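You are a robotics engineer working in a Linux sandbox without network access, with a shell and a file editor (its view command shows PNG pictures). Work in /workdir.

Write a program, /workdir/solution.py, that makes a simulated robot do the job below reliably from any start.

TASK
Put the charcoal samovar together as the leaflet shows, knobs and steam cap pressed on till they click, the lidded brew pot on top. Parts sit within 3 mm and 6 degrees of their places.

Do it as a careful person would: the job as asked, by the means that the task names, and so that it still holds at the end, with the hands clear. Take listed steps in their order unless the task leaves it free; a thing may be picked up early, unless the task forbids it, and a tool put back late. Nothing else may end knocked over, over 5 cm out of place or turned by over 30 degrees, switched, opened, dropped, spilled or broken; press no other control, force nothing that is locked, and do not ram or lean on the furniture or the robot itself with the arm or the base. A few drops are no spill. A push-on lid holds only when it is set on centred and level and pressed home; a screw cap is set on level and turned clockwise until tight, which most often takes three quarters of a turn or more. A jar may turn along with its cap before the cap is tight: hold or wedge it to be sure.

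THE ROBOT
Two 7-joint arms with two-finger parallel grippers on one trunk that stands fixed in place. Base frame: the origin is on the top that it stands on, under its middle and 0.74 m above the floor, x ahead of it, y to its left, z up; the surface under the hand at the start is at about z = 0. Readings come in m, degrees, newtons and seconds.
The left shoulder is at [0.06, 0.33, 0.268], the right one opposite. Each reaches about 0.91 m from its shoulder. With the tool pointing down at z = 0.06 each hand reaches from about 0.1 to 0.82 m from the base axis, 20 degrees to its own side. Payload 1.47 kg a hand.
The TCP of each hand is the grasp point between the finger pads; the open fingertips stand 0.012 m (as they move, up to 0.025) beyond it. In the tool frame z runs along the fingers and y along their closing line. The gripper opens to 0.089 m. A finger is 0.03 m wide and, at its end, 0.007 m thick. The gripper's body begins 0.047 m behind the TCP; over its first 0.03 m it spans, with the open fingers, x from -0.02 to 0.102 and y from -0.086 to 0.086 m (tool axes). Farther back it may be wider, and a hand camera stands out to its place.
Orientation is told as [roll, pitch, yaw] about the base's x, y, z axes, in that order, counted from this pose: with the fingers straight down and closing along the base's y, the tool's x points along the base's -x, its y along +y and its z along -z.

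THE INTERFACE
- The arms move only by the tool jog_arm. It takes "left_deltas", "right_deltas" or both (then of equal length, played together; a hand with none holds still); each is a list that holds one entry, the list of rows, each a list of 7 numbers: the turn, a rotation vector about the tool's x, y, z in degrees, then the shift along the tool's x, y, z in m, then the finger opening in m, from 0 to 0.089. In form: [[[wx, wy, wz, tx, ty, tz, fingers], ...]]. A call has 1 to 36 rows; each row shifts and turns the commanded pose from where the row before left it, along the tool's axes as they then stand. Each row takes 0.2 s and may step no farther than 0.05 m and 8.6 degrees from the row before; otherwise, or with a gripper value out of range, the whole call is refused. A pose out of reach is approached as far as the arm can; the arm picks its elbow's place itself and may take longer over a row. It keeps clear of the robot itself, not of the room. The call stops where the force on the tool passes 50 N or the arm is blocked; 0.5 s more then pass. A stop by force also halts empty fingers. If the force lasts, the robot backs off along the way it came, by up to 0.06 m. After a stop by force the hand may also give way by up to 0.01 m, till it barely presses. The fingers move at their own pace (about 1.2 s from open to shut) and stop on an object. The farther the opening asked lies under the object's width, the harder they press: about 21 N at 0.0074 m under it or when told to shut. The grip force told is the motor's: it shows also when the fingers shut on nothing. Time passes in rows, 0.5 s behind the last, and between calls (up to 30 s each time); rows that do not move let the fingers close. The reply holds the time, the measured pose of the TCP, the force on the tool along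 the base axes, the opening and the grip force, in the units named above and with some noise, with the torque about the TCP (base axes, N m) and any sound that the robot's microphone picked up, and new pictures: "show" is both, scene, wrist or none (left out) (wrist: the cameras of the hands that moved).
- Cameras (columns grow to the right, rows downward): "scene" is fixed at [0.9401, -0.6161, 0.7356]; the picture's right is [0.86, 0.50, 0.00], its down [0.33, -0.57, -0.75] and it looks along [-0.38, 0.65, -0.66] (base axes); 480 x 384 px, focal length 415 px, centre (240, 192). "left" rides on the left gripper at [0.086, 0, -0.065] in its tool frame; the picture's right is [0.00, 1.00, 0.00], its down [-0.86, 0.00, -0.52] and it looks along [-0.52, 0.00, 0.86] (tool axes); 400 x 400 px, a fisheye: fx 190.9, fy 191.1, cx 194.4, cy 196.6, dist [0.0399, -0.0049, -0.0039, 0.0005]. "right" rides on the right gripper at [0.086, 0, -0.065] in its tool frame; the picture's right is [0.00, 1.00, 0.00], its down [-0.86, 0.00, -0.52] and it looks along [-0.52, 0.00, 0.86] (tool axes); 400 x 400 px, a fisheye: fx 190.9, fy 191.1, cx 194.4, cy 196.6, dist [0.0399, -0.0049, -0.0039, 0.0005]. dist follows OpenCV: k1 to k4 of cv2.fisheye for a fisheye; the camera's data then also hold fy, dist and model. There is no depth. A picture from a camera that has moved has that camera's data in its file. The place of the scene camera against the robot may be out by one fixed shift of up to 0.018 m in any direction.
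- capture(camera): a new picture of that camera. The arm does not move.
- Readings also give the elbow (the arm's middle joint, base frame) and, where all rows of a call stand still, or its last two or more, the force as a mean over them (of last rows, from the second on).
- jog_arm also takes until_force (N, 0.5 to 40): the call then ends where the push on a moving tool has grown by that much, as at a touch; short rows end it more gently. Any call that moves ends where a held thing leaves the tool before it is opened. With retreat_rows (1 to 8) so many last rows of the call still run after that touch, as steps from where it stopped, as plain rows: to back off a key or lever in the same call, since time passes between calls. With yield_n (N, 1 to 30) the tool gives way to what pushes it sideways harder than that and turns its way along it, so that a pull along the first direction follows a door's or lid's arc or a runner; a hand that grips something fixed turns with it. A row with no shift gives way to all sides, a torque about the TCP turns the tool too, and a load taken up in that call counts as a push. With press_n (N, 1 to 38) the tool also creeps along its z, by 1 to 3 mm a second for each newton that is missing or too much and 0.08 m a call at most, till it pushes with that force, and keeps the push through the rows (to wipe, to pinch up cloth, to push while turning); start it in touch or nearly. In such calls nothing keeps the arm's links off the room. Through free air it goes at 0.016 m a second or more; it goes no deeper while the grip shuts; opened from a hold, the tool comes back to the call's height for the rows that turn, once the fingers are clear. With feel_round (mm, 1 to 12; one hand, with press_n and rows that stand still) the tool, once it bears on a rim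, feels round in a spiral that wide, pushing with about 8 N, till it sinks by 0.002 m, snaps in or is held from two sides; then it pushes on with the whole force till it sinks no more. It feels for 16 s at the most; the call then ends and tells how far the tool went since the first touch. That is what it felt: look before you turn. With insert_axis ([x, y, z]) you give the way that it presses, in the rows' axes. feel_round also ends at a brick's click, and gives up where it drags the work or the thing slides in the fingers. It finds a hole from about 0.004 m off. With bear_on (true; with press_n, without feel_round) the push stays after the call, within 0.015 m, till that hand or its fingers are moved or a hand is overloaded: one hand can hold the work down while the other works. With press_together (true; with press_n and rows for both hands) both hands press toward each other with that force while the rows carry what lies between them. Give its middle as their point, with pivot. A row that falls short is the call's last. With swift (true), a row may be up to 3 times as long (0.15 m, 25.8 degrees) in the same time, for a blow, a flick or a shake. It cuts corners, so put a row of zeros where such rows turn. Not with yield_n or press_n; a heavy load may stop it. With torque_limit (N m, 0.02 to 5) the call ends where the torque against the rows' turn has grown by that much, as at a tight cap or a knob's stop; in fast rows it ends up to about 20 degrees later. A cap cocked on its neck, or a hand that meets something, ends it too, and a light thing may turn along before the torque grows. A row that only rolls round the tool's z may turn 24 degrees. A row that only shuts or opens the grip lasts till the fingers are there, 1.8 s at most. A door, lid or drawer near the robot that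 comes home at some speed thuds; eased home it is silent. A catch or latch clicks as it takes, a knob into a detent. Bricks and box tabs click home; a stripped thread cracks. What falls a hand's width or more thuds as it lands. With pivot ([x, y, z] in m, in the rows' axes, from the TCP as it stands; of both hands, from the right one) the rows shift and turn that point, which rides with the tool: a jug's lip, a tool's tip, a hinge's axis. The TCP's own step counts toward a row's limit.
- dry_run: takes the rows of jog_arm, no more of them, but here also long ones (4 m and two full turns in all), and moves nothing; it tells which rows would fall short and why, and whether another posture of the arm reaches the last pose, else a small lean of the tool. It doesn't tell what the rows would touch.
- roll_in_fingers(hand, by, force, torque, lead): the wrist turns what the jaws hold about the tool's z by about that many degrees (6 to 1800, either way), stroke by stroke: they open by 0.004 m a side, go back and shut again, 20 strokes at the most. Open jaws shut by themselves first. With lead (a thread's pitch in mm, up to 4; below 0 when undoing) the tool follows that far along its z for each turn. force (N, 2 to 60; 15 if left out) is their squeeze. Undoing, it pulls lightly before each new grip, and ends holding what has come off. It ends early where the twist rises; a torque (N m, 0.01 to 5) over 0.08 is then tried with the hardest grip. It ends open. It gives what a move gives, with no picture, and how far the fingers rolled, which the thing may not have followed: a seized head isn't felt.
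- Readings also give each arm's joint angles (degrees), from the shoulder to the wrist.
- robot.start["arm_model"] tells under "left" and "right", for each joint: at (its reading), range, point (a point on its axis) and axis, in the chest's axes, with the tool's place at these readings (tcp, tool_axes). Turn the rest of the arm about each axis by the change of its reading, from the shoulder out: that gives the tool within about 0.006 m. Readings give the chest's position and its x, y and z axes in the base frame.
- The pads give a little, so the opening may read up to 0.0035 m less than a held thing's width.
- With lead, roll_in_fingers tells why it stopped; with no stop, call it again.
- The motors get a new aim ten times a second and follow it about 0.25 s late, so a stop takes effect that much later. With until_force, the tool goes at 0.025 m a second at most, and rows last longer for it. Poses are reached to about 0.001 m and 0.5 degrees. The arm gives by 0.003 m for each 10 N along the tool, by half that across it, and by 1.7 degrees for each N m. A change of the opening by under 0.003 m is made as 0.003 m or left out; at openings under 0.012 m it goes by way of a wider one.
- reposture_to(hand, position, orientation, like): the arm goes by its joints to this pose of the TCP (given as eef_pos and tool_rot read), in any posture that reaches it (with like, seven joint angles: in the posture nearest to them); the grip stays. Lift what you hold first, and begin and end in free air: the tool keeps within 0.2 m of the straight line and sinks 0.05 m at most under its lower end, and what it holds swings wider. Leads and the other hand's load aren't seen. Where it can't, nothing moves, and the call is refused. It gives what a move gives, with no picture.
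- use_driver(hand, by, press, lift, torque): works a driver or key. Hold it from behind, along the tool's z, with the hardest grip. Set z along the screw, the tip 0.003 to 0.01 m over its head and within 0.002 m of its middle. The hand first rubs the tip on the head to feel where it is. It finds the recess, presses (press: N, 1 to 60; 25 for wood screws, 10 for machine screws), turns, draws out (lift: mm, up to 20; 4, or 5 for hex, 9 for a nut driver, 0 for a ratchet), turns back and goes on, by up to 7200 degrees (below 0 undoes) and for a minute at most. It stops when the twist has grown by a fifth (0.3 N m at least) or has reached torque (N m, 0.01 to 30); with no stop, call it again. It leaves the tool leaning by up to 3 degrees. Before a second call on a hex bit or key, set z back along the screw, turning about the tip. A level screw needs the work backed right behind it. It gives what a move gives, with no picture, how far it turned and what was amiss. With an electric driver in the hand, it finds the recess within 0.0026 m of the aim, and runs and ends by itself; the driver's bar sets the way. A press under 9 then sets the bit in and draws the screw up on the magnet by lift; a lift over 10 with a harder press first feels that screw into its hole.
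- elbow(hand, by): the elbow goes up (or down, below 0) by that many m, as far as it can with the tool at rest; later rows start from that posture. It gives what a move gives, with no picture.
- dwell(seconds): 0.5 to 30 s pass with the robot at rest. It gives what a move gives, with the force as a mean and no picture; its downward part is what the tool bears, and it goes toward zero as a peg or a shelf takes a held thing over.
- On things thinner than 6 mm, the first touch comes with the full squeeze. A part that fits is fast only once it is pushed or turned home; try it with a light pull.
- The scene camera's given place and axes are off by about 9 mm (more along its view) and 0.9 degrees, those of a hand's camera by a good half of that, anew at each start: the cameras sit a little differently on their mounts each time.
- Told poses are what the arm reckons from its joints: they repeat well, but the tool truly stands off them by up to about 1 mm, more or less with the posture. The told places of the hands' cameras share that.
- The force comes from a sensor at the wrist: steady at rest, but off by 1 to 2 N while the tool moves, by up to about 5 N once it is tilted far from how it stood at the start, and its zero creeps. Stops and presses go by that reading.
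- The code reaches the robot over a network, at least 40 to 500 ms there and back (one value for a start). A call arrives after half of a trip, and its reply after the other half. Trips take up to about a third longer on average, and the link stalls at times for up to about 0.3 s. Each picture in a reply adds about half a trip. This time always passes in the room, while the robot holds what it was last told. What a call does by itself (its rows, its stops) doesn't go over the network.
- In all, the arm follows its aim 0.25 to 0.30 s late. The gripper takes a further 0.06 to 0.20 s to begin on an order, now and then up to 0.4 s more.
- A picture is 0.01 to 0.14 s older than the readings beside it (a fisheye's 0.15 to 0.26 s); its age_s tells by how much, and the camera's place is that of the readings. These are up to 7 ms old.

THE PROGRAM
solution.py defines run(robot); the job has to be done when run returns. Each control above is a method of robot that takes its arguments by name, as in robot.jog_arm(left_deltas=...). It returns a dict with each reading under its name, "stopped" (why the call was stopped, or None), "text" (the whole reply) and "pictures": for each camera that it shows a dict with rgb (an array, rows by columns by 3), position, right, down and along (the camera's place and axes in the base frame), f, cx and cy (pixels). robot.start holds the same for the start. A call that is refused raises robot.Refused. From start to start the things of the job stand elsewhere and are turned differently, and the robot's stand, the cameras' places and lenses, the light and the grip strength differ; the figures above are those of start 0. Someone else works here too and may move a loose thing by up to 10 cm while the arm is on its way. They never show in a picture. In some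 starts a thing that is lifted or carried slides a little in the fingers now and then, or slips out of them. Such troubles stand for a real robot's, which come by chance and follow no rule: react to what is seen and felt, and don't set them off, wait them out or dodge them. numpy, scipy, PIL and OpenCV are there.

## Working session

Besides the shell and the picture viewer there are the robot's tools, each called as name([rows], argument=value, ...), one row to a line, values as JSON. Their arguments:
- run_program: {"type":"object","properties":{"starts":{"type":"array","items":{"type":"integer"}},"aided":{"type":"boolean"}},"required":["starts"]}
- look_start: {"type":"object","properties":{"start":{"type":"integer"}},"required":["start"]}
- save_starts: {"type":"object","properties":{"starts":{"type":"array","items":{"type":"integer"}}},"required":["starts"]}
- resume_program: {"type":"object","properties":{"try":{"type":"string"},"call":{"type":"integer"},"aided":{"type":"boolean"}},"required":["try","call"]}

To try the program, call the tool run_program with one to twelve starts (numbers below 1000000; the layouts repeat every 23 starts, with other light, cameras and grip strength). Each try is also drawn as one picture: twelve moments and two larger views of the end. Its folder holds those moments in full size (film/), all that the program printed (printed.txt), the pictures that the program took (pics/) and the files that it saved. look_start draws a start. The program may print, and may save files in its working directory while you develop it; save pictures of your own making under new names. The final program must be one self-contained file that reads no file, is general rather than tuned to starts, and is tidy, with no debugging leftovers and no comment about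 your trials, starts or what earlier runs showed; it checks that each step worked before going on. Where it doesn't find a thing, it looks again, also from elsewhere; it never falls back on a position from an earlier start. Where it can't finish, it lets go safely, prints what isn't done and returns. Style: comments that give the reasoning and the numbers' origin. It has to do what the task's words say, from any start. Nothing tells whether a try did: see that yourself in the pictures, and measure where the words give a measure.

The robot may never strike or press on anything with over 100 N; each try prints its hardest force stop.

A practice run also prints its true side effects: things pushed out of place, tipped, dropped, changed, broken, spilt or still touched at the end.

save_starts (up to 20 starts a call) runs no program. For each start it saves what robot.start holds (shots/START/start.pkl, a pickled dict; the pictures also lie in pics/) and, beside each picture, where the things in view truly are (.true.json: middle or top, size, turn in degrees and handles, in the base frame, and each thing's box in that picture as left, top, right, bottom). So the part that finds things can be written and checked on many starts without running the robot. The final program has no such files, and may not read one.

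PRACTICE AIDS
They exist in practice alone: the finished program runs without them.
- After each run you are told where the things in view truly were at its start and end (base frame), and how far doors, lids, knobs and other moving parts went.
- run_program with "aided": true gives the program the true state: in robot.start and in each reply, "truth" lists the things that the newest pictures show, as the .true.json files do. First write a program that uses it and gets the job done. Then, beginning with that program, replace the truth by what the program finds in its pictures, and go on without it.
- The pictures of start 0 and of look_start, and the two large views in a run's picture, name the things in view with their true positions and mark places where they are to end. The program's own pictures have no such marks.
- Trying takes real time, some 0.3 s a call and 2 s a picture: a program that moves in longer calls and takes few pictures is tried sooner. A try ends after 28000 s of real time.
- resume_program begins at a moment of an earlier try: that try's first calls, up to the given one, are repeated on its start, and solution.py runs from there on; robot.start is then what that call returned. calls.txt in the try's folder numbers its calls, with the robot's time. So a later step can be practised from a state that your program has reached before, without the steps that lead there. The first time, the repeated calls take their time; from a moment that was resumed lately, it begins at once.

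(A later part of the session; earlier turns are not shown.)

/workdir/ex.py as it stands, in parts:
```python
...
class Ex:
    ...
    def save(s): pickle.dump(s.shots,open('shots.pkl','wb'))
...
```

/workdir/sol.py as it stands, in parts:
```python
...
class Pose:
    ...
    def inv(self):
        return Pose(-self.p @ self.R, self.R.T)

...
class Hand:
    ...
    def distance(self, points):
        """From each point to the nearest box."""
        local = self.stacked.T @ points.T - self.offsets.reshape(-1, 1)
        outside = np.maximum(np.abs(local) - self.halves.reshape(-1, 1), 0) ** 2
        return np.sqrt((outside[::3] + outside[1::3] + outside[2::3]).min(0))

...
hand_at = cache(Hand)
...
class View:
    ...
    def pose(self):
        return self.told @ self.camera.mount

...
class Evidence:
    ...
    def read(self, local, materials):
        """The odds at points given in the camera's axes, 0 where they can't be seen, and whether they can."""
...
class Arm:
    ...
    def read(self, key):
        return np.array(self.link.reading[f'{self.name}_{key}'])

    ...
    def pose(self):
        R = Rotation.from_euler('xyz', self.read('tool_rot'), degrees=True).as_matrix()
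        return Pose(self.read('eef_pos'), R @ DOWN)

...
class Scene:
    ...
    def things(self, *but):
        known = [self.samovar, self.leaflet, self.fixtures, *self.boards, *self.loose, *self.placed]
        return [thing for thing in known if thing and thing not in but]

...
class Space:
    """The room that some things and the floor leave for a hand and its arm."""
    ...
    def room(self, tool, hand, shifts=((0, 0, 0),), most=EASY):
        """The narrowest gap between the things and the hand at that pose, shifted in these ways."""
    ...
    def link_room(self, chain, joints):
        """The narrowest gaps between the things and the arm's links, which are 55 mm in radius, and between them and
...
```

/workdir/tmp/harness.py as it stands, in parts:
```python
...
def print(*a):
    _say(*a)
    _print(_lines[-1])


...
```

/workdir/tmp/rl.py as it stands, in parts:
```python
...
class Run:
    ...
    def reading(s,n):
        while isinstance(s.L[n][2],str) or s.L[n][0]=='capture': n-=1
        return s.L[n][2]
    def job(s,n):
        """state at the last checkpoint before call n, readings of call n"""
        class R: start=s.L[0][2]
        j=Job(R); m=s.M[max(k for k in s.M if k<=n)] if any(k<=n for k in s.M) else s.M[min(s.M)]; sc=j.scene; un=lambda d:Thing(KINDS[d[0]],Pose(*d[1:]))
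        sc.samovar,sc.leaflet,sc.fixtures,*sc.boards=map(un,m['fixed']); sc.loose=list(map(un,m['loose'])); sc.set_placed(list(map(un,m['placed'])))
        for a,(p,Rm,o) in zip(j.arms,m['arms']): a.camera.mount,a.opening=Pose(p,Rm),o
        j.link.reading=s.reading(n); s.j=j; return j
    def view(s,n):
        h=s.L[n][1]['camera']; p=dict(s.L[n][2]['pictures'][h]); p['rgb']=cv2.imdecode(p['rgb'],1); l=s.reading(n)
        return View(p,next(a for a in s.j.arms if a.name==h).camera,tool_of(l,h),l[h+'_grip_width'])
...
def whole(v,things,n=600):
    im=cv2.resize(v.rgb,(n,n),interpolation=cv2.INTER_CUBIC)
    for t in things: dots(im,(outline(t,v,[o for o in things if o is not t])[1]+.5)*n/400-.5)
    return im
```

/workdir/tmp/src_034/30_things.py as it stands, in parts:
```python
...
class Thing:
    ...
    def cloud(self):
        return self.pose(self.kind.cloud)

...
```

run_program(starts=[95,97,98,99,100,102])

```text
start 95: the program ran to its end; ended at 1412 s after 667 calls; force stops 0; side effects: none; picture: runs/034_start95/film.png
truly, at the start (base frame, m): charcoal samovar middle [0.631, -0.026, 0.075], turned 144.0 degrees; copper flue middle [0.524, -0.297, 0.07], turned -178.0 degrees; ring lid middle [0.401, 0.155, 0.026], turned 11.0 degrees; tap key middle [0.656, -0.414, 0.037], turned 5.0 degrees; wooden grip middle [0.578, -0.31, 0.019], turned -136.0 degrees; wooden grip middle [0.593, -0.206, 0.019], turned -151.0 degrees; samovar crown middle [0.494, 0.294, 0.027], turned 149.0 degrees; little brew pot middle [0.648, 0.197, 0.036], turned 27.0 degrees; brew pot lid middle [0.417, 0.347, 0.023], turned 178.0 degrees; black lid knob middle [0.574, -0.445, 0.011], turned -167.0 degrees; black lid knob middle [0.665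, -0.309, 0.021], turned -89.0 degrees; steam cap middle [0.362, -0.255, 0.009], turned -173.0 degrees; samovar leaflet middle [0.192, -0.014, 0.133], turned 82.0 degrees; polishing board middle [0.54, -0.315, 0.015], turned 90.0 degrees
truly, at the end (base frame, m): charcoal samovar middle [0.545, -0.014, 0.075], turned 142.0 degrees; ring lid middle [0.527, -0.037, 0.159], turned 142.0 degrees; tap key middle [0.582, 0.033, 0.099], turned 141.0 degrees; wooden grip middle [0.596, -0.092, 0.126], turned 142.0 degrees; wooden grip middle [0.458, 0.018, 0.126], turned 141.0 degrees; samovar crown middle [0.527, -0.036, 0.192], turned 1.0 degrees; little brew pot middle [0.528, -0.036, 0.225], turned 142.0 degrees; brew pot lid middle [0.528, -0.035, 0.257], turned 79.0 degrees; black lid knob middle [0.559, -0.061, 0.167], turned -125.0 degrees; black lid knob middle [0.496, -0.012, 0.167], turned 150.0 degrees; steam cap middle [0.502, -0.068, 0.165], turned -171.0 degrees; gilt-rimmed glass middle [0.338, 0.535, 0.051], turned 90.0 degrees; glass holder middle [0.422, 0.508, 0.038], turned 90.0 degrees; gilt-rimmed glass middle [0.338, 0.655, 0.051], turned 90.0 degrees; glass board middle [0.38, 0.57, 0.005], turned 90.0 degrees; glass holder middle [0.422, 0.628, 0.038], turned 90.0 degrees
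[ 495  1041s] Trying again: the crown slipped out of the fingers.

start 97: the program ran to its end; ended at 1694 s after 776 calls; force stops 0; side effects: none; picture: runs/034_start97/film.png
truly, at the start (base frame, m): charcoal samovar middle [0.56, 0.062, 0.075], turned -21.0 degrees; copper flue middle [0.628, -0.117, 0.07], turned -1.0 degrees; ring lid middle [0.483, 0.269, 0.026], turned 180.0 degrees; tap key middle [0.628, -0.342, 0.037], turned -152.0 degrees; wooden grip middle [0.545, -0.224, 0.019], turned -137.0 degrees; wooden grip middle [0.435, -0.187, 0.019], turned -104.0 degrees; samovar crown middle [0.596, 0.424, 0.027], turned -171.0 degrees; little brew pot middle [0.67, 0.262, 0.036], turned -115.0 degrees; brew pot lid middle [0.685, 0.425, 0.023], turned -60.0 degrees; black lid knob middle [0.55, -0.075, 0.011], turned 0.0 degrees; black lid knob middle [0.493, -0.297, 0.021], turned 51.0 degrees; steam cap middle [0.405, -0.342, 0.019], turned 18.0 degrees; samovar leaflet middle [0.216, -0.008, 0.133], turned 100.0 degrees; drying board middle [0.555, 0.326, 0.005], turned 88.0 degrees; polishing board middle [0.537, -0.232, 0.015], turned 92.0 degrees
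truly, at the end (base frame, m): charcoal samovar middle [0.56, 0.062, 0.075], turned -21.0 degrees; ring lid middle [0.569, 0.089, 0.159], turned -22.0 degrees; tap key middle [0.538, 0.007, 0.099], turned 159.0 degrees; wooden grip middle [0.653, 0.057, 0.126], turned -21.0 degrees; wooden grip middle [0.488, 0.121, 0.126], turned -21.0 degrees; samovar crown middle [0.57, 0.089, 0.192], turned 71.0 degrees; little brew pot middle [0.569, 0.089, 0.225], turned -22.0 degrees; brew pot lid middle [0.57, 0.088, 0.257], turned -161.0 degrees; black lid knob middle [0.606, 0.074, 0.167], turned -108.0 degrees; steam cap middle [0.585, 0.126, 0.165], turned -150.0 degrees; gilt-rimmed glass middle [0.338, 0.635, 0.051], turned 90.0 degrees; glass holder middle [0.422, 0.608, 0.038], turned 90.0 degrees; glass board middle [0.38, 0.67, 0.005], turned 90.0 degrees; gilt-rimmed glass middle [0.338, 0.755, 0.051], turned 90.0 degrees; glass holder middle [0.422, 0.728, 0.038], turned 90.0 degrees
[  80   177s] Trying again: the wooden grip cannot be put down the way it is held.
[ 111   248s] Trying again: the wooden grip slipped out of the fingers.
[ 183   396s] Trying again: the wooden grip slipped out of the fingers.
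[ 474  1033s] Trying again: the lid knob slipped out of the fingers.

start 98: the program ran to its end; ended at 1293 s after 594 calls; force stops 0; side effects: none; picture: runs/034_start98/film.png
truly, at the start (base frame, m): charcoal samovar middle [0.558, -0.052, 0.075], turned -29.0 degrees; copper flue middle [0.561, -0.257, 0.07], turned 166.0 degrees; ring lid middle [0.447, 0.216, 0.026], turned 34.0 degrees; tap key middle [0.624, -0.221, 0.037], turned 176.0 degrees; wooden grip middle [0.432, -0.222, 0.019], turned 89.0 degrees; wooden grip middle [0.531, -0.414, 0.019], turned 34.0 degrees; samovar crown middle [0.515, 0.358, 0.023], turned 108.0 degrees; little brew pot middle [0.597, 0.212, 0.036], turned 14.0 degrees; brew pot lid middle [0.644, 0.128, 0.023], turned 7.0 degrees; black lid knob middle [0.384, -0.3, 0.011], turned 21.0 degrees; black lid knob middle [0.432, -0.305, 0.021], turned 13.0 degrees; steam cap middle [0.609, -0.405, 0.019], turned -133.0 degrees; samovar leaflet middle [0.223, -0.002, 0.133], turned 100.0 degrees; drying board middle [0.529, 0.225, 0.005], turned 94.0 degrees; polishing board middle [0.54, -0.315, 0.015], turned 90.0 degrees
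truly, at the end (base frame, m): charcoal samovar middle [0.558, -0.053, 0.075], turned -28.0 degrees; ring lid middle [0.572, -0.028, 0.159], turned -28.0 degrees; tap key middle [0.531, -0.105, 0.099], turned -28.0 degrees; wooden grip middle [0.65, -0.068, 0.126], turned -28.0 degrees; wooden grip middle [0.494, 0.013, 0.126], turned 152.0 degrees; samovar crown middle [0.572, -0.028, 0.192], turned 167.0 degrees; little brew pot middle [0.57, -0.027, 0.225], turned -27.0 degrees; brew pot lid middle [0.57, -0.028, 0.257], turned -131.0 degrees; black lid knob middle [0.537, -0.009, 0.167], turned 18.0 degrees; black lid knob middle [0.607, -0.047, 0.167], turned 165.0 degrees; steam cap middle [0.591, 0.007, 0.165], turned -75.0 degrees; gilt-rimmed glass middle [0.338, 0.535, 0.051], turned 90.0 degrees; glass holder middle [0.422, 0.508, 0.038], turned 90.0 degrees; gilt-rimmed glass middle [0.338, 0.655, 0.051], turned 90.0 degrees; glass board middle [0.38, 0.57, 0.005], turned 90.0 degrees; glass holder middle [0.422, 0.628, 0.038], turned 90.0 degrees

start 99: the program ran to its end; ended at 1866 s after 877 calls; force stops 0; side effects: none; picture: runs/034_start99/film.png
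truly, at the start (base frame, m): charcoal samovar middle [0.505, -0.033, 0.075], turned -133.0 degrees; copper flue middle [0.436, -0.427, 0.07], turned 48.0 degrees; ring lid middle [0.394, 0.328, 0.024], turned 9.0 degrees; tap key middle [0.723, -0.284, 0.007], turned -74.0 degrees; wooden grip middle [0.688, -0.175, 0.009], turned 88.0 degrees; wooden grip middle [0.306, -0.25, 0.009], turned 10.0 degrees; samovar crown middle [0.551, 0.315, 0.027], turned 59.0 degrees; little brew pot middle [0.54, 0.179, 0.036], turned -154.0 degrees; brew pot lid middle [0.656, 0.19, 0.023], turned 142.0 degrees; black lid knob middle [0.679, -0.434, 0.021], turned 48.0 degrees; black lid knob middle [0.494, -0.241, 0.021], turned 163.0 degrees; steam cap middle [0.439, -0.309, 0.019], turned -99.0 degrees; samovar leaflet middle [0.2, -0.038, 0.133], turned 90.0 degrees; drying board middle [0.545, 0.247, 0.005], turned 85.0 degrees
truly, at the end (base frame, m): charcoal samovar middle [0.532, -0.082, 0.075], turned -132.0 degrees; ring lid middle [0.553, -0.101, 0.159], turned -133.0 degrees; wooden grip middle [0.495, -0.166, 0.126], turned 48.0 degrees; wooden grip middle [0.614, -0.036, 0.126], turned -132.0 degrees; samovar crown middle [0.553, -0.101, 0.192], turned 64.0 degrees; little brew pot middle [0.553, -0.099, 0.225], turned -133.0 degrees; brew pot lid middle [0.552, -0.1, 0.257], turned 23.0 degrees; black lid knob middle [0.58, -0.072, 0.167], turned -111.0 degrees; black lid knob middle [0.526, -0.13, 0.167], turned 174.0 degrees; steam cap middle [0.582, -0.128, 0.165], turned -114.0 degrees; gilt-rimmed glass middle [0.338, 0.535, 0.051], turned 90.0 degrees; glass holder middle [0.422, 0.508, 0.038], turned 90.0 degrees; gilt-rimmed glass middle [0.338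, 0.655, 0.051], turned 90.0 degrees; glass board middle [0.38, 0.57, 0.005], turned 90.0 degrees; glass holder middle [0.422, 0.628, 0.038], turned 90.0 degrees
[ 137   309s] Trying again: the right hand met something on its way.
[ 197   435s] Trying again: the right hand met something on its way.
[ 258   565s] Trying again: the right hand met something on its way.
[ 318   687s] Trying again: the right hand met something on its way.

start 100: the program ran to its end; ended at 1123 s after 539 calls; force stops 0; side effects: none; picture: runs/034_start100/film.png
truly, at the start (base frame, m): charcoal samovar middle [0.588, 0.018, 0.075], turned -94.0 degrees; copper flue middle [0.682, -0.222, 0.07], turned -82.0 degrees; ring lid middle [0.404, 0.218, 0.025], turned 143.0 degrees; tap key middle [0.401, -0.276, 0.037], turned -14.0 degrees; wooden grip middle [0.383, -0.235, 0.014], turned -59.0 degrees; wooden grip middle [0.494, -0.268, 0.019], turned -92.0 degrees; samovar crown middle [0.442, 0.356, 0.027], turned 3.0 degrees; little brew pot middle [0.635, 0.192, 0.036], turned -8.0 degrees; brew pot lid middle [0.599, 0.412, 0.018], turned 102.0 degrees; black lid knob middle [0.457, -0.313, 0.021], turned -93.0 degrees; black lid knob middle [0.636, -0.364, 0.021], turned -155.0 degrees; steam cap middle [0.638, -0.266, 0.019], turned -24.0 degrees; samovar leaflet middle [0.198, -0.03, 0.133], turned 89.0 degrees; polishing board middle [0.538, -0.277, 0.015], turned 85.0 degrees; drying board middle [0.555, 0.283, 0.005], turned 89.0 degrees
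truly, at the end (base frame, m): charcoal samovar middle [0.588, 0.018, 0.075], turned -94.0 degrees; ring lid middle [0.616, 0.015, 0.159], turned -95.0 degrees; tap key middle [0.528, 0.022, 0.099], turned -95.0 degrees; wooden grip middle [0.623, 0.103, 0.126], turned -94.0 degrees; wooden grip middle [0.61, -0.072, 0.126], turned -94.0 degrees; samovar crown middle [0.617, 0.014, 0.192], turned -143.0 degrees; little brew pot middle [0.618, 0.016, 0.225], turned -94.0 degrees; brew pot lid middle [0.618, 0.015, 0.257], turned -67.0 degrees; black lid knob middle [0.613, -0.025, 0.167], turned 112.0 degrees; black lid knob middle [0.619, 0.055, 0.167], turned -164.0 degrees; steam cap middle [0.656, 0.012, 0.165], turned 66.0 degrees; gilt-rimmed glass middle [0.338, 0.585, 0.051], turned 90.0 degrees; glass holder middle [0.422, 0.558, 0.038], turned 90.0 degrees; gilt-rimmed glass middle [0.338, 0.705, 0.051], turned 90.0 degrees; glass board middle [0.38, 0.62, 0.005], turned 90.0 degrees; glass holder middle [0.422, 0.678, 0.038], turned 90.0 degrees

start 102: the program ran to its end; ended at 1393 s after 572 calls; force stops 0; side effects: none; picture: runs/034_start102/film.png
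truly, at the start (base frame, m): charcoal samovar middle [0.499, -0.103, 0.075], turned -15.0 degrees; copper flue middle [0.43, -0.495, 0.07], turned 70.0 degrees; ring lid middle [0.413, 0.278, 0.024], turned -79.0 degrees; tap key middle [0.63, -0.296, 0.037], turned -110.0 degrees; wooden grip middle [0.432, -0.364, 0.019], turned -1.0 degrees; wooden grip middle [0.696, -0.356, 0.009], turned -15.0 degrees; samovar crown middle [0.533, 0.298, 0.023], turned 28.0 degrees; little brew pot middle [0.671, 0.075, 0.036], turned 83.0 degrees; brew pot lid middle [0.619, 0.196, 0.023], turned -150.0 degrees; black lid knob middle [0.576, -0.369, 0.021], turned -48.0 degrees; black lid knob middle [0.386, -0.433, 0.021], turned -25.0 degrees; steam cap middle [0.519, -0.471, 0.019], turned -68.0 degrees; samovar leaflet middle [0.188, -0.057, 0.133], turned 86.0 degrees; polishing board middle [0.518, -0.38, 0.015], turned 91.0 degrees
truly, at the end (base frame, m): charcoal samovar middle [0.499, -0.103, 0.075], turned -15.0 degrees; ring lid middle [0.506, -0.076, 0.159], turned -15.0 degrees; tap key middle [0.484, -0.161, 0.099], turned -15.0 degrees; wooden grip middle [0.422, -0.054, 0.126], turned -15.0 degrees; wooden grip middle [0.592, -0.098, 0.126], turned 165.0 degrees; samovar crown middle [0.507, -0.076, 0.192], turned 96.0 degrees; little brew pot middle [0.506, -0.076, 0.225], turned -15.0 degrees; brew pot lid middle [0.506, -0.077, 0.257], turned -112.0 degrees; black lid knob middle [0.545, -0.086, 0.167], turned 31.0 degrees; black lid knob middle [0.468, -0.066, 0.167], turned 64.0 degrees; steam cap middle [0.516, -0.038, 0.165], turned -57.0 degrees; gilt-rimmed glass middle [0.338, 0.485, 0.051], turned 90.0 degrees; gilt-rimmed glass middle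 [0.338, 0.605, 0.051], turned 90.0 degrees; glass holder middle [0.422, 0.458, 0.038], turned 90.0 degrees; glass holder middle [0.422, 0.578, 0.038], turned 90.0 degrees; glass board middle [0.38, 0.52, 0.005], turned 90.0 degrees
```

```bash
cd /workdir && cut -c1-170 runs/034_start99/say.txt | sed -n 1,150p
```

```text
[  23    31s] calibrated left [-1.6  2.   2.4] [-0.4 -0.3  0.1] [[0.71, 5481.62], [0.7, 959.18]] truth?
[  46    73s] calibrated right [ 4.7 -1.9  5.1] [ 0.   0.4 -0.2] [[0.7, 5723.05], [0.67, 1012.72]] truth?
[  46    73s]    samovar [ 554.7 -101.8   75. ] tilt 0 yaw -132
[  46    73s]    leaflet [197.6 -39.  132.5] tilt 0 yaw 90
[  46    73s]    holders and rails [ 541.3 -316.1   19.5] tilt 0 yaw 90
[  46    73s]    board [ 541.3 -316.1    5. ] tilt 0 yaw 90
[  46    73s]    board [544.2 248.3   5. ] tilt 0 yaw 85
[  46    73s]    ring lid [392.8 328.5  23.2] tilt 11 yaw -18
[  46    73s]    flue [ 436.3 -427.9   68.7] tilt 0 yaw -23
[  46    73s]    brew pot [539.  179.5  35.7] tilt 0 yaw -154
[  46    73s]    crown [549.9 316.4  26.4] tilt 1 yaw -12
[  46    73s]    pot lid [656.4 191.   22.6] tilt 1 yaw -10
[  46    73s]    tap key [ 723.4 -284.5    5.9] tilt 108 yaw 106
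[  46    73s]    wooden grip [ 306.5 -250.1    7.1] tilt 91 yaw 10
[  46    73s]    wooden grip [ 689.4 -175.9    8.1] tilt 90 yaw 87
[  46    73s]    lid knob [ 679.3 -435.1   19.3] tilt 2 yaw 14
[  46    73s]    lid knob [ 494.9 -241.3   19.3] tilt 3 yaw 5
[  46    73s]    steam cap [ 439.3 -309.4   17.3] tilt 4 yaw -3
[  46    73s] -- step 0 wooden grip
[  58   134s] examine wooden grip [ 689.3 -176.9    9.1] merit 0.67 truth?
[  58   134s] plan wooden grip ASIDE tilt 90 right cost 2.2 lean 1 0 w 55.0 open 75 67 gcost 1.50
[  66   156s]   rest share 0.67 moved [ 0.5 -0.1  0.1] [ 0.1 -0.   0. ] truth?
[  67   157s]   taken w 54.7 grip 28.1 hover truth?
[  71   170s]   load share 0.72 moved [-0.5  0.3  0.6] [-0.1 -0.2 -0. ] truth?
[  73   175s]     touch 3 short by [0.6 0.4 7.7] F [-0.5  0.   0.4]
[  75   178s]   put aside [ 547.8 -371.8   18.7] tilt 90
[  75   178s] -- step 0 wooden grip
[  88   207s] examine wooden grip [ 548.  -371.6   19.1] merit 0.75 truth?
[  88   207s] plan wooden grip seat right cost 0.4 lean 0 15 w 18.000000000000004 open 38 30 gcost 0.00
[  96   225s]   rest share 0.65 moved [ 0.6 -0.3  0. ] [ 0.   0.9 -0. ] truth?
[  97   227s]   taken w 17.7 grip 27.8 hover truth?
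[ 101   234s]   load share 0.64 moved [-0.1  0.1  0.7] [-0.   0.4  0. ] truth?
[ 101   234s]   track True [[0.67, 997.47], [0.42, 190.48]] truth?
[ 103   237s]   load share 0.72 moved [0. 0. 0.] [0. 0. 0.] truth?
[ 103   237s]   track True [[0.65, 931.49], [0.37, 171.75]] truth?
[ 107   244s]     touch 3 short by [ 0.2 -0.1  8.3] F [-0.5  0.   0.5]
[ 118   260s]   track True [[0.7, 1958.39], [0.63, 297.34]] truth?
[ 118   260s]   sits True [-0.6  0.6  0.8] deg 1.5 truth?
[ 118   260s] DONE wooden grip cpu 61
[ 118   260s] -- step 1 wooden grip
[ 129   289s] examine wooden grip [ 306.9 -250.6    9.1] merit 0.66 truth?
[ 129   289s] plan wooden grip ASIDE tilt 90 right cost 2.8 lean 10 10 w 55.0 open 75 67 gcost 1.60
[ 135   306s]     touch 5 short by [2.5 0.7 9.7] F [-0.2  0.5 -0.3]
[ 137   309s] Trying again: the right hand met something on its way.
[ 171   355s] REFOUND [ 554.5 -101.3   -0. ] [[0.71, 3471.5], [0.66, 514.53]] truth?
[ 171   355s]    REVIEW ring lid [392.2 328.1  22.4] tilt 11
[ 171   355s]    REVIEW flue [ 436.4 -429.1   68.7] tilt 0
[ 171   355s]    REVIEW brew pot [538.4 179.6  35.7] tilt 1
[ 171   355s]    REVIEW crown [549.4 316.   26.2] tilt 0
[ 171   355s]    REVIEW pot lid [656.  191.1  22.6] tilt 1
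[ 171   355s]    REVIEW tap key [ 724.1 -284.1    6.2] tilt 111
[ 171   355s]    REVIEW wooden grip [ 306.4 -250.6    7.2] tilt 90
[ 171   355s]    REVIEW lid knob [ 494.5 -242.    18.8] tilt 1
[ 171   355s]    REVIEW lid knob [ 680.2 -435.    18.9] tilt 2
[ 171   355s]    REVIEW steam cap [ 439.6 -310.    17.6] tilt 4
[ 171   355s] -- step 1 wooden grip
[ 182   406s] examine wooden grip [ 306.8 -250.5    9.1] merit 0.66 truth?
[ 190   417s]   track True [[0.71, 1954.75], [0.64, 302.81]] truth?
[ 190   417s]   sits True [-0.4  0.6  0.8] deg 0.6 truth?
[ 190   417s] CHECKED
[ 190   417s] plan wooden grip ASIDE tilt 90 right cost 2.8 lean 10 10 w 55.0 open 75 67 gcost 1.60
[ 195   432s]     touch 5 short by [2.9 1.8 5.7] F [ 0.1  0.4 -0.4]
[ 197   435s] Trying again: the right hand met something on its way.
[ 232   485s] REFOUND [ 554.5 -101.4   -0. ] [[0.7, 3458.79], [0.62, 511.31]] truth?
[ 232   485s]    REVIEW ring lid [392.9 328.7  23.2] tilt 11
[ 232   485s]    REVIEW flue [ 436.3 -428.2   68.9] tilt 0
[ 232   485s]    REVIEW brew pot [538.6 179.3  35.6] tilt 1
[ 232   485s]    REVIEW crown [549.8 315.9  26.2] tilt 1
[ 232   485s]    REVIEW pot lid [656.  190.8  22.7] tilt 1
[ 232   485s]    REVIEW tap key [ 723.6 -284.4    5.4] tilt 108
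[ 232   485s]    REVIEW wooden grip [ 306.3 -250.4    7.1] tilt 90
[ 232   485s]    REVIEW lid knob [ 494.6 -242.    19.3] tilt 1
[ 232   485s]    REVIEW lid knob [ 679.7 -435.1   19.3] tilt 3
[ 232   485s]    REVIEW steam cap [ 439.6 -310.1   17.1] tilt 3
[ 232   485s] -- step 1 wooden grip
[ 243   535s] examine wooden grip [ 306.9 -250.5    9.1] merit 0.65 truth?
[ 251   546s]   track True [[0.69, 1947.33], [0.61, 297.79]] truth?
[ 251   546s]   sits True [-0.3  0.5  0.5] deg 0.5 truth?
[ 251   546s] CHECKED
[ 251   546s] plan wooden grip ASIDE tilt 90 right cost 2.8 lean 10 10 w 55.0 open 75 67 gcost 1.60
[ 256   562s]     touch 5 short by [3.2 0.7 3.6] F [-0.1  0.1  0.2]
[ 258   565s] Trying again: the right hand met something on its way.
[ 292   611s] REFOUND [ 554.4 -101.4   -0. ] [[0.72, 3478.28], [0.65, 517.73]] truth?
[ 292   611s]    REVIEW ring lid [393.1 328.1  23.3] tilt 11
[ 292   611s]    REVIEW flue [ 436.8 -427.9   69.1] tilt 0
[ 292   611s]    REVIEW brew pot [539.5 179.1  36. ] tilt 0
[ 292   611s]    REVIEW crown [550.3 315.7  26.5] tilt 0
[ 292   611s]    REVIEW pot lid [656.7 190.9  22.9] tilt 1
[ 292   611s]    REVIEW tap key [ 723.4 -283.4    6.5] tilt 107
[ 292   611s]    REVIEW wooden grip [ 306.7 -250.     7.4] tilt 92
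[ 292   611s]    REVIEW lid knob [ 495.1 -241.3   19.6] tilt 1
[ 292   611s]    REVIEW lid knob [ 680.  -433.9   19.9] tilt 3
[ 292   611s]    REVIEW steam cap [ 440.3 -309.4   18.1] tilt 0
[ 292   611s] -- step 1 wooden grip
[ 303   656s] examine wooden grip [ 306.8 -250.1    9.2] merit 0.66 truth?
[ 311   669s]   track True [[0.7, 1952.03], [0.6, 298.58]] truth?
[ 311   669s]   sits True [-0.3  0.5  0.5] deg 1.1 truth?
[ 311   669s] CHECKED
[ 311   669s] plan wooden grip ASIDE tilt 90 right cost 2.8 lean 10 10 w 55.0 open 75 67 gcost 1.60
[ 316   684s]     touch 5 short by [2.5 0.3 4.2] F [0.3 0.2 0.2]
[ 318   687s] Trying again: the right hand met something on its way.
[ 352   734s] REFOUND [ 554.5 -101.3   -0. ] [[0.66, 3476.24], [0.61, 520.48]] truth?
[ 352   734s]    REVIEW ring lid [392.8 328.4  23.3] tilt 11
[ 352   734s]    REVIEW flue [ 436.3 -428.1   68.4] tilt 0
[ 352   734s]    REVIEW brew pot [539.  179.3  35.4] tilt 1
[ 352   734s]    REVIEW crown [549.9 316.5  25.9] tilt 0
[ 352   734s]    REVIEW pot lid [656.1 191.4  22.3] tilt 0
[ 352   734s]    REVIEW tap key [ 723.6 -284.4    6.7] tilt 113
[ 352   734s]    REVIEW wooden grip [ 306.3 -250.     7.4] tilt 90
[ 352   734s]    REVIEW lid knob [ 494.5 -241.4   18.8] tilt 4
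[ 352   734s]    REVIEW lid knob [ 679.  -434.5   19.2] tilt 3
[ 352   734s]    REVIEW steam cap [ 439.6 -309.2   17.3] tilt 3
[ 352   734s] -- step 1 wooden grip
[ 363   784s] examine wooden grip [ 306.7 -250.4    9. ] merit 0.68 truth?
[ 370   796s]   track True [[0.7, 1947.24], [0.65, 298.75]] truth?
[ 370   796s]   sits True [-0.6  0.4  0.6] deg 1.3 truth?
[ 370   796s] CHECKED
[ 370   796s] plan wooden grip ASIDE tilt 90 right cost 2.8 lean 10 10 w 55.0 open 75 67 gcost 1.60
[ 381   820s]   rest share 0.53 moved [ 0.7  0.1 -0.1] [-0.1  0.   0. ] truth?
[ 382   822s]   taken w 54.7 grip 27.8 hover truth?
[ 386   833s]   load share 0.62 moved [-0.4  0.   0.1] [ 0.1 -0.7 -0. ] truth?
[ 388   838s]     touch 3 short by [ 0.5 -0.   8.2] F [-0.4  0.4  0. ]
[ 390   841s]   put aside [ 562.9 -266.6   19.2] tilt 90
[ 390   841s] -- step 1 wooden grip
[ 403   875s] examine wooden grip [ 563.  -266.4   19.1] merit 0.75 truth?
[ 403   875s] plan wooden grip seat right cost 0.7 lean 0 0 w 18.000000000000004 open 38 25 gcost 0.00
[ 412   893s]   rest share 0.63 moved [ 0.1 -0.   0. ] [0.  0.4 0. ] truth?
[ 413   895s]   taken w 17.7 grip 28.3 hover truth?
[ 417   904s]   load share 0.55 moved [-0.1  0.2 -0.4] [-0.   0.3  0. ] truth?
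[ 417   904s]   track True [[0.71, 1328.79], [0.67, 236.06]] truth?
[ 419   907s]   load share 0.68 moved [0. 0. 0.] [0. 0. 0.] truth?
[ 419   907s]   track True [[0.68, 1073.47], [0.62, 217.5]] truth?
[ 423   914s]     touch 3 short by [ 0.6 -0.3  9.5] F [-0.4  0.   0.6]
[ 434   930s]   track True [[0.65, 1582.25], [0.56, 263.74]] truth?
[ 434   930s]   sits True [-0.   1.2  0.2] deg 0.5 truth?
[ 434   930s] DONE wooden grip cpu 182
[ 434   930s] -- step 2 tap key
[ 446   963s] examine tap key [ 723.3 -285.4    6.2] merit 0.62 truth?
[ 446   963s] plan tap key ASIDE tilt 100 right cost 2.1 lean 7 10 w 18.000000000000004 open 29 30 gcost 1.21
[ 455   982s]   rest share 0.48 moved [1.8 0.1 0.4] [ 0.1 -0.7  0. ] truth?
[ 456   984s]   taken w 18.0 grip 27.7 hover truth?
[ 460   996s]   load share 0.70 moved [0.2 0.4 0.2] [ 0.1 -3.   0. ] truth?
[ 462  1002s]     touch 3 short by [ 0.5 -0.7  8.5] F [-0.7  0.3  0.7]
[ 464  1005s]   put aside [ 548.  -372.4   18.2] tilt 100
[ 464  1005s] -- step 2 tap key
[ 477  1032s] examine tap key [ 547.8 -372.    17.7] merit 0.62 truth?
[ 477  1032s] plan tap key seat right cost 3.3 lean 40 60 w 31.8 open 52 44 gcost 1.44
[ 485  1050s]   rest share 0.50 moved [ 0.1 -0.1  0.1] [0.1 0.4 0.1] truth?
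[ 486  1052s]   taken w 32.0 grip 28.0 hover truth?
[ 490  1063s]   load share 0.57 moved [-0.5  0.5 -0.1] [-0.2  1.5  0.3] truth?
```

View /workdir/runs/034_start99/film.png

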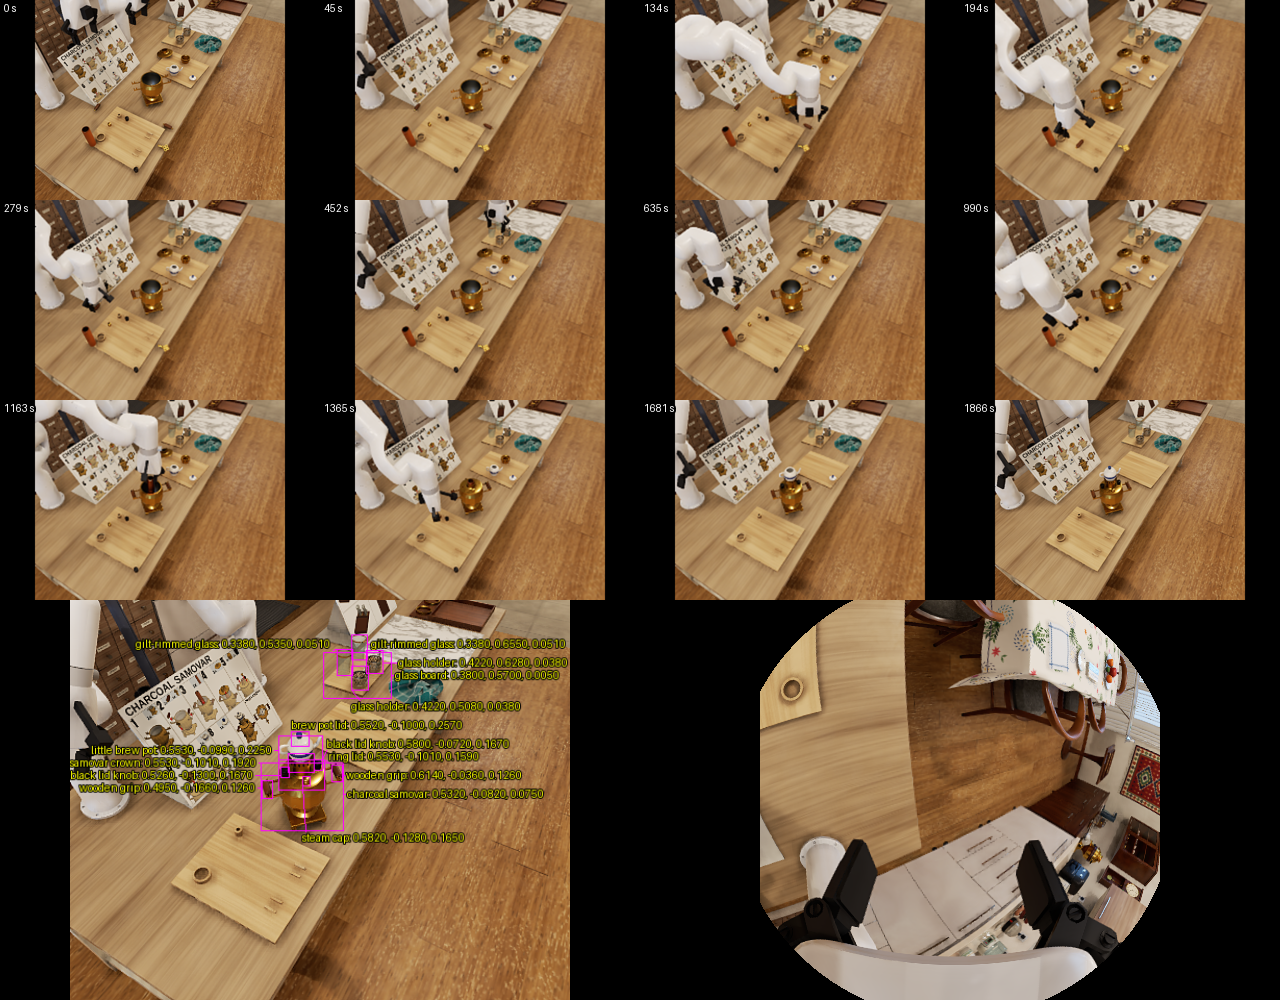

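```bash
cd /workdir && cat > tmp/t1.py <<'EOF'
from rl import *
r=Run('034_start99')
for n in [*range(130,138),*range(192,198),*range(253,259),*range(372,383)]:
    name,a,x=r.L[n]
    if name=='capture': print(n,'capture'); continue
    if isinstance(x,str): print(n,name,x); continue
    print(n,name,{k:(len(v[0]) if 'deltas' in k else v) for k,v in a.items() if k not in('like','position','orientation')},(np.array(x['right_eef_pos'])*1e3).round(1),x['right_tool_rot'],x['right_ft_force'],x['right_wrist_torque'],x['right_joint angles'],x['stopped'],x.get('heard'))
print(r.L[135][2]['text'][:900])
j=r.job(135); sc=j.scene; arm=j.arms[1]; print('room to leaflet',Space([sc.leaflet],sc.floor).room(arm.pose,hand_at(arm.width),most=.1),Space([sc.leaflet],sc.floor).link_room(arm.chain,arm.read('joint angles')))
n=max(k for k in range(136) if r.L[k][0]=='capture'); v=r.view(n); Image.fromarray(whole(v,sc.things(),800)).save('tmp/v.png')
EOF
./py tmp/t1.py; sed -n 150,175p runs/034_start99/say.txt | cut -c1-150
```

```text
130 jog_arm {'right_deltas': 4} [ 325.4 -283.3  170.3] [-0.1, -0.3, -60.0] [-0.2, 0.1, -0.3] [-0.01, -0.02, -0.01] [10.1, -37.8, 0.1, 159.7, -0.3, 58.2, -109.6] None None
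131 jog_arm {'right_deltas': 1} [ 325.4 -283.2  170.2] [-0.1, -0.3, -60.0] [-0.2, 0.0, -0.4] [0.01, -0.01, -0.01] [10.1, -37.8, 0.1, 159.7, -0.3, 58.2, -109.6] None None
132 reposture_to {'hand': 'right'} [ 317.8 -248.5  169.9] [0.3, -9.9, -169.8] [-0.2, -0.1, -0.1] [0.01, -0.01, 0.0] [16.2, -27.8, 0.6, 151.5, 1.2, 66.2, 6.0] None None
133 jog_arm {'right_deltas': 11, 'until_force': 7} [ 316.4 -248.5   70.2] [0.4, -10.0, -169.8] [-0.2, 0.0, -0.1] [0.0, -0.01, 0.0] [16.1, -14.2, 1.1, 159.7, 1.6, 44.4, 5.7] None None
134 capture
135 jog_arm {'right_deltas': 11, 'until_force': 5} [ 312.1 -248.9   35.4] [0.4, -9.9, -169.9] [-0.2, 0.5, -0.3] [-0.07, 0.0, 0.01] [16.1, -7.8, 1.3, 161.7, 1.8, 36.0, 5.7] stopped in row 10 (right hand): the force on the tool changed by as much as was asked; the commanded pose now lies on the row's line, as far along as the tool got None
136 jog_arm {'right_deltas': 2} [ 313.2 -249.4   46. ] [0.4, -9.9, -169.8] [0.2, 0.0, -0.5] [-0.01, 0.06, 0.0] [16.0, -9.9, 1.3, 161.3, 1.7, 38.5, 5.7] None None
137 jog_arm {'right_deltas': 7} [ 320.7 -247.6   89.8] [0.4, -9.9, -169.8] [0.2, 0.2, -0.4] [-0.03, 0.06, 0.0] [15.8, -16.9, 1.2, 157.9, 1.6, 48.9, 5.7] None None
192 reposture_to {'hand': 'right'} [ 317.2 -248.3  195.2] [0.5, -10.0, -170.2] [0.3, 0.2, -0.2] [-0.03, 0.06, 0.01] [18.3, -29.7, -1.2, 148.5, 0.2, 71.2, 7.4] None None
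193 jog_arm {'right_deltas': 14, 'until_force': 7} [ 317.5 -248.4   69.3] [0.6, -10.1, -170.3] [0.2, -0.3, -0.2] [0.04, 0.04, -0.01] [18.1, -13.7, -1.0, 159.4, 0.6, 44.3, 6.9] None None
194 capture
195 jog_arm {'right_deltas': 10, 'until_force': 5} [ 312.4 -247.9   31.4] [0.5, -9.9, -170.4] [0.1, 0.4, -0.4] [-0.07, 0.04, 0.01] [18.3, -6.7, -0.8, 161.7, 1.4, 34.9, 6.6] stopped in row 10 (right hand): the force on the tool changed by as much as was asked; the commanded pose now lies on the row's line, as far along as the tool got None
196 jog_arm {'right_deltas': 2} [ 314.5 -247.9   41.7] [0.5, -9.8, -170.3] [0.2, 0.3, -0.1] [-0.05, 0.05, 0.01] [18.2, -8.7, -0.8, 161.2, 1.2, 37.4, 6.7] None None
197 jog_arm {'right_deltas': 7} [ 321.8 -246.    86.6] [0.5, -9.8, -170.3] [0.1, 0.2, -0.6] [-0.03, 0.04, 0.01] [17.9, -16.0, -0.7, 157.9, 0.9, 48.0, 6.9] None None
253 reposture_to {'hand': 'right'} [ 317.2 -248.7  195.6] [0.2, -9.8, -169.9] [0.2, 0.1, -0.2] [0.0, 0.06, 0.0] [18.3, -30.0, -1.4, 148.7, 0.3, 71.0, 6.9] None None
254 jog_arm {'right_deltas': 14, 'until_force': 7} [ 316.8 -247.8   70.1] [0.4, -10.1, -169.4] [-0.2, -0.1, -0.1] [0.03, 0.0, -0.01] [18.3, -13.8, -1.1, 159.5, 0.7, 44.5, 6.1] None None
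255 capture
256 jog_arm {'right_deltas': 11, 'until_force': 5} [ 312.9 -248.7   29.3] [0.2, -10.0, -169.0] [-0.1, 0.1, 0.2] [-0.01, 0.0, 0.0] [18.4, -6.2, -1.0, 161.7, 1.3, 34.4, 5.2] stopped in row 11 (right hand): the force on the tool changed by as much as was asked; the commanded pose now lies on the row's line, as far along as the tool got None
257 jog_arm {'right_deltas': 2} [ 315.  -248.5   39.8] [0.2, -9.9, -169.0] [0.1, 0.0, -0.4] [0.01, 0.04, -0.01] [18.2, -8.2, -1.0, 161.1, 1.1, 36.9, 5.2] None None
258 jog_arm {'right_deltas': 7} [ 321.7 -246.6   83.5] [0.2, -9.9, -169.0] [0.1, 0.4, 0.2] [-0.06, 0.04, 0.0] [18.0, -15.5, -0.9, 158.0, 0.8, 47.4, 5.5] None None
372 jog_arm {'right_deltas': 1} [ 483.3 -188.9  195. ] [-0.3, 0.2, 60.2] [-0.3, -0.1, 0.0] [0.01, -0.03, 0.0] [15.1, -2.4, 3.5, 125.4, -0.2, 57.0, 138.5] None None
373 reposture_to {'hand': 'right'} [ 317.3 -248.8  195. ] [0.0, -10.0, -169.8] [0.5, -0.1, 0.3] [0.01, 0.07, -0.01] [16.3, -29.8, 0.3, 148.6, 1.3, 71.1, 5.8] None None
374 jog_arm {'right_deltas': 14, 'until_force': 7} [ 317.3 -248.9   69.6] [0.2, -10.0, -169.9] [0.1, 0.2, -0.2] [-0.05, 0.04, 0.01] [16.1, -14.0, 0.9, 159.6, 1.7, 44.3, 5.5] None None
375 capture
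376 jog_arm {'right_deltas': 10, 'until_force': 5} [ 311.6 -249.    26.6] [0.1, -9.9, -169.5] [1.7, 0.4, 2.4] [0.07, 0.07, -0.07] [16.3, -5.8, 1.1, 162.1, 2.2, 33.6, 4.9] None None
377 jog_arm {'right_deltas': 2} [ 308.8 -249.9   25.4] [0.0, -10.3, -169.1] [1.9, 0.8, 2.3] [0.08, 0.11, -0.08] [16.3, -5.8, 1.0, 162.3, 2.3, 33.8, 4.5] None None
378 jog_arm {'right_deltas': 2} [ 308.9 -249.8   25. ] [0.1, -9.7, -169.2] [1.6, -0.3, 2.5] [0.1, 0.07, -0.06] [16.3, -6.1, 1.2, 162.7, 2.0, 33.0, 4.9] None None
379 jog_arm {'right_deltas': 2} [ 309.4 -250.6   24.9] [0.3, -10.2, -168.8] [0.5, 0.2, 0.6] [0.01, 0.05, -0.02] [16.2, -5.7, 1.1, 162.2, 1.7, 33.7, 4.6] None None
380 jog_arm {'right_deltas': 1} [ 309.9 -250.2   25.3] [0.5, -10.1, -169.0] [0.4, 0.3, 0.1] [-0.02, 0.09, -0.01] [16.2, -5.8, 1.3, 162.3, 1.4, 33.6, 5.1] None None
381 capture
382 jog_arm {'right_deltas': 5} [ 309.1 -250.3   50.4] [0.5, -10.1, -168.9] [0.2, -0.2, -0.3] [0.01, 0.05, -0.01] [16.2, -11.6, 1.3, 161.8, 1.4, 39.8, 5.2] None None
t: 305.6
left_eef_pos: [0.3203, 0.4801, 0.37]
left_tool_rot: [-35.1, -0.1, 180.0]
left_ft_force: [0.8, 0.3, -0.2]
left_wrist_torque: [-0.02, 0.09, 0.08]
left_grip_width: 0.0887
left_gripper_force: 0.1
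left_joint angles: [-3.6, -43.2, 0.6, 137.1, -34.7, 85.0, -0.4]
left_elbow: [-0.102, 0.3191, 0.517]
right_eef_pos: [0.3121, -0.2489, 0.0354]
right_tool_rot: [0.4, -9.9, -169.9]
right_ft_force: [-0.2, 0.5, -0.3]
right_wrist_torque: [-0.07, 0.0, 0.01]
right_grip_width: 0.0748
right_gripper_force: 0.0
right_joint angles: [16.1, -7.8, 1.3, 161.7, 1.8, 36.0, 5.7]
right_elbow: [0.0721, -0.3251, 0.5652]
right joints allow a turn about the tool's z of: [170.0, -180.0]
chest position: [0.0, 0.0002, 0.268]
chest axes: [[1.0, 0.0, 0.0], [0.0, 1.0, 0.0], [0.0, 0.0, 1.0]]
stopped in row 10 (right hand): the force on the tool changed by as much as was asked; the commanded pose now lies on the row's line,
room to leaflet 0.005908340110856329 (np.float64(0.04135850257371528), np.float64(0.0680430458829088))
[ 490  1063s]   load share 0.57 moved [-0.5  0.5 -0.1] [-0.2  1.5  0.3] truth?
[ 490  1063s]   track True [[0.6, 1220.15], [0.66, 182.65]] truth?
[ 493  1069s]   load share 0.54 moved [0. 0. 0.] [0. 0. 0.] truth?
[ 493  1069s]   track True [[0.58, 866.35], [0.59, 183.03]] truth?
[ 495  1073s]     touch 3 short by [-0.7  0.9 23.5] F [-1.6  0.5  1.5]
[ 498  1077s]     touch 3 short by [ 0.3  0.1 25.3] F [-1.1 -0.6  1.9]
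[ 503  1083s]     touch 3 short by [-0.6  0.3 23.5] F [-2.3 -0.8  1.6]
[ 507  1090s]     touch 3 short by [0.2 0.6 7.6] F [-0.8 -1.   1.9]
[ 518  1111s]   track True [[0.65, 1651.47], [0.62, 288.11]] truth?
[ 518  1111s]   sits True [ 0.8  0.5 -1.2] deg 1.8 truth?
[ 518  1111s] DONE tap key cpu 192
[ 518  1111s] -- step 3 flue
[ 526  1126s] examine flue [ 436.3 -428.    70. ] merit 0.75 truth?
[ 526  1126s] plan flue seat right cost 0.2 lean 0 0 w 32.0 open 52 44 gcost 0.20
[ 534  1142s]   rest share 0.89 moved [0.3 0.2 0.1] [ 0.2  0.3 -0. ] truth?
[ 535  1144s]   taken w 31.6 grip 28.0 hover truth?
[ 538  1152s]   load share 0.70 moved [ 0.  -0.4  0.2] [ 0.  -0.1  0. ] truth?
[ 538  1152s]   track True [[0.72, 1183.69], [0.61, 95.3]] truth?
[ 540  1158s]   load share 0.49 moved [0. 0. 0.] [0. 0. 0.] truth?
[ 540  1158s]   track True [[0.7, 1024.09], [0.59, 125.52]] truth?
[ 544  1166s]     touch 3 short by [0.1 0.1 7.3] F [0.2 0.3 0.1]
[ 551  1175s]   track True [[0.74, 2047.41], [0.69, 274.12]] truth?
[ 551  1175s]   sits True [ 0.2  0.3 -0.3] deg 0.3 truth?
[ 551  1175s] DONE flue cpu 196
[ 551  1175s] -- step 4 ring lid
[ 559  1190s] examine ring lid [393.3 328.9  24.1] merit 0.72 truth?Traceback (most recent call last):
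  File "/workdir/tmp/t1.py", line 10, in <module>
    n=max(k for k in range(136) if r.L[k][0]=='capture'); v=r.view(n); Image.fromarray(whole(v,sc.things(),800)).save('tmp/v.png')
                                                                       ^^^^^
NameError: name 'Image' is not defined. Did you mean: 'ndimage'?
```

```bash
cd /workdir && grep -n "LEAFLET" -B3 -A3 src/30_things.py | head -30; cat > tmp/t1.py <<'EOF'
from rl import *
r=Run('034_start99'); j=r.job(135); sc=j.scene
caps=[k for k in range(118,136) if r.L[k][0]=='capture']; print(caps)
ims=[whole(r.view(n),sc.things(),700) for n in (caps[-3],caps[-1])]
cv2.imwrite('tmp/v.png',np.hstack(ims)[...,::-1])
j.link.reading=r.reading(379); arm=j.arms[1]; hand=hand_at(arm.width); loc=arm.pose.inv(sc.leaflet.cloud); d=hand.distance(loc); k=d.argmin(); print(d[k],sc.leaflet.cloud[k],loc[k])
EOF
./py tmp/t1.py
```

```text
140-FIXTURES = Kind('holders and rails', [
141-    tube(WOOD, 16.3, 21.3, 10, 22, (-70, 90, 0)), tube(WOOD, 4.8, 10, 10, 29, KEY_HOLDER),
142-    *[block(WOOD, (x - 2.6, -110, 10), (x + 2.6, -80.5, 15)) for x in (-62.5, -37.5, 37.5, 62.5)]], 2)
143:LEAFLET = Kind('leaflet', [
144-    block(WHITE, (-210, -96.5, 0), (210, 96.5, 1)),
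145-    Prism(WHITE, [(-96.5, 0), (-93, 0), (34, 263), (31, 265)], -210, 210, turn(Z * 90))], 5, period=360)
146:LEAFLET.cloud = LEAFLET.cloud[LEAFLET.cloud[:, 2] > 0.025]  # parts may lie against its foot, where a touch is harmless
[118, 121, 125, 129, 134]
0.007297279201694602 [ 0.28 -0.22  0.03] [-0.02 -0.04 -0.  ]
```

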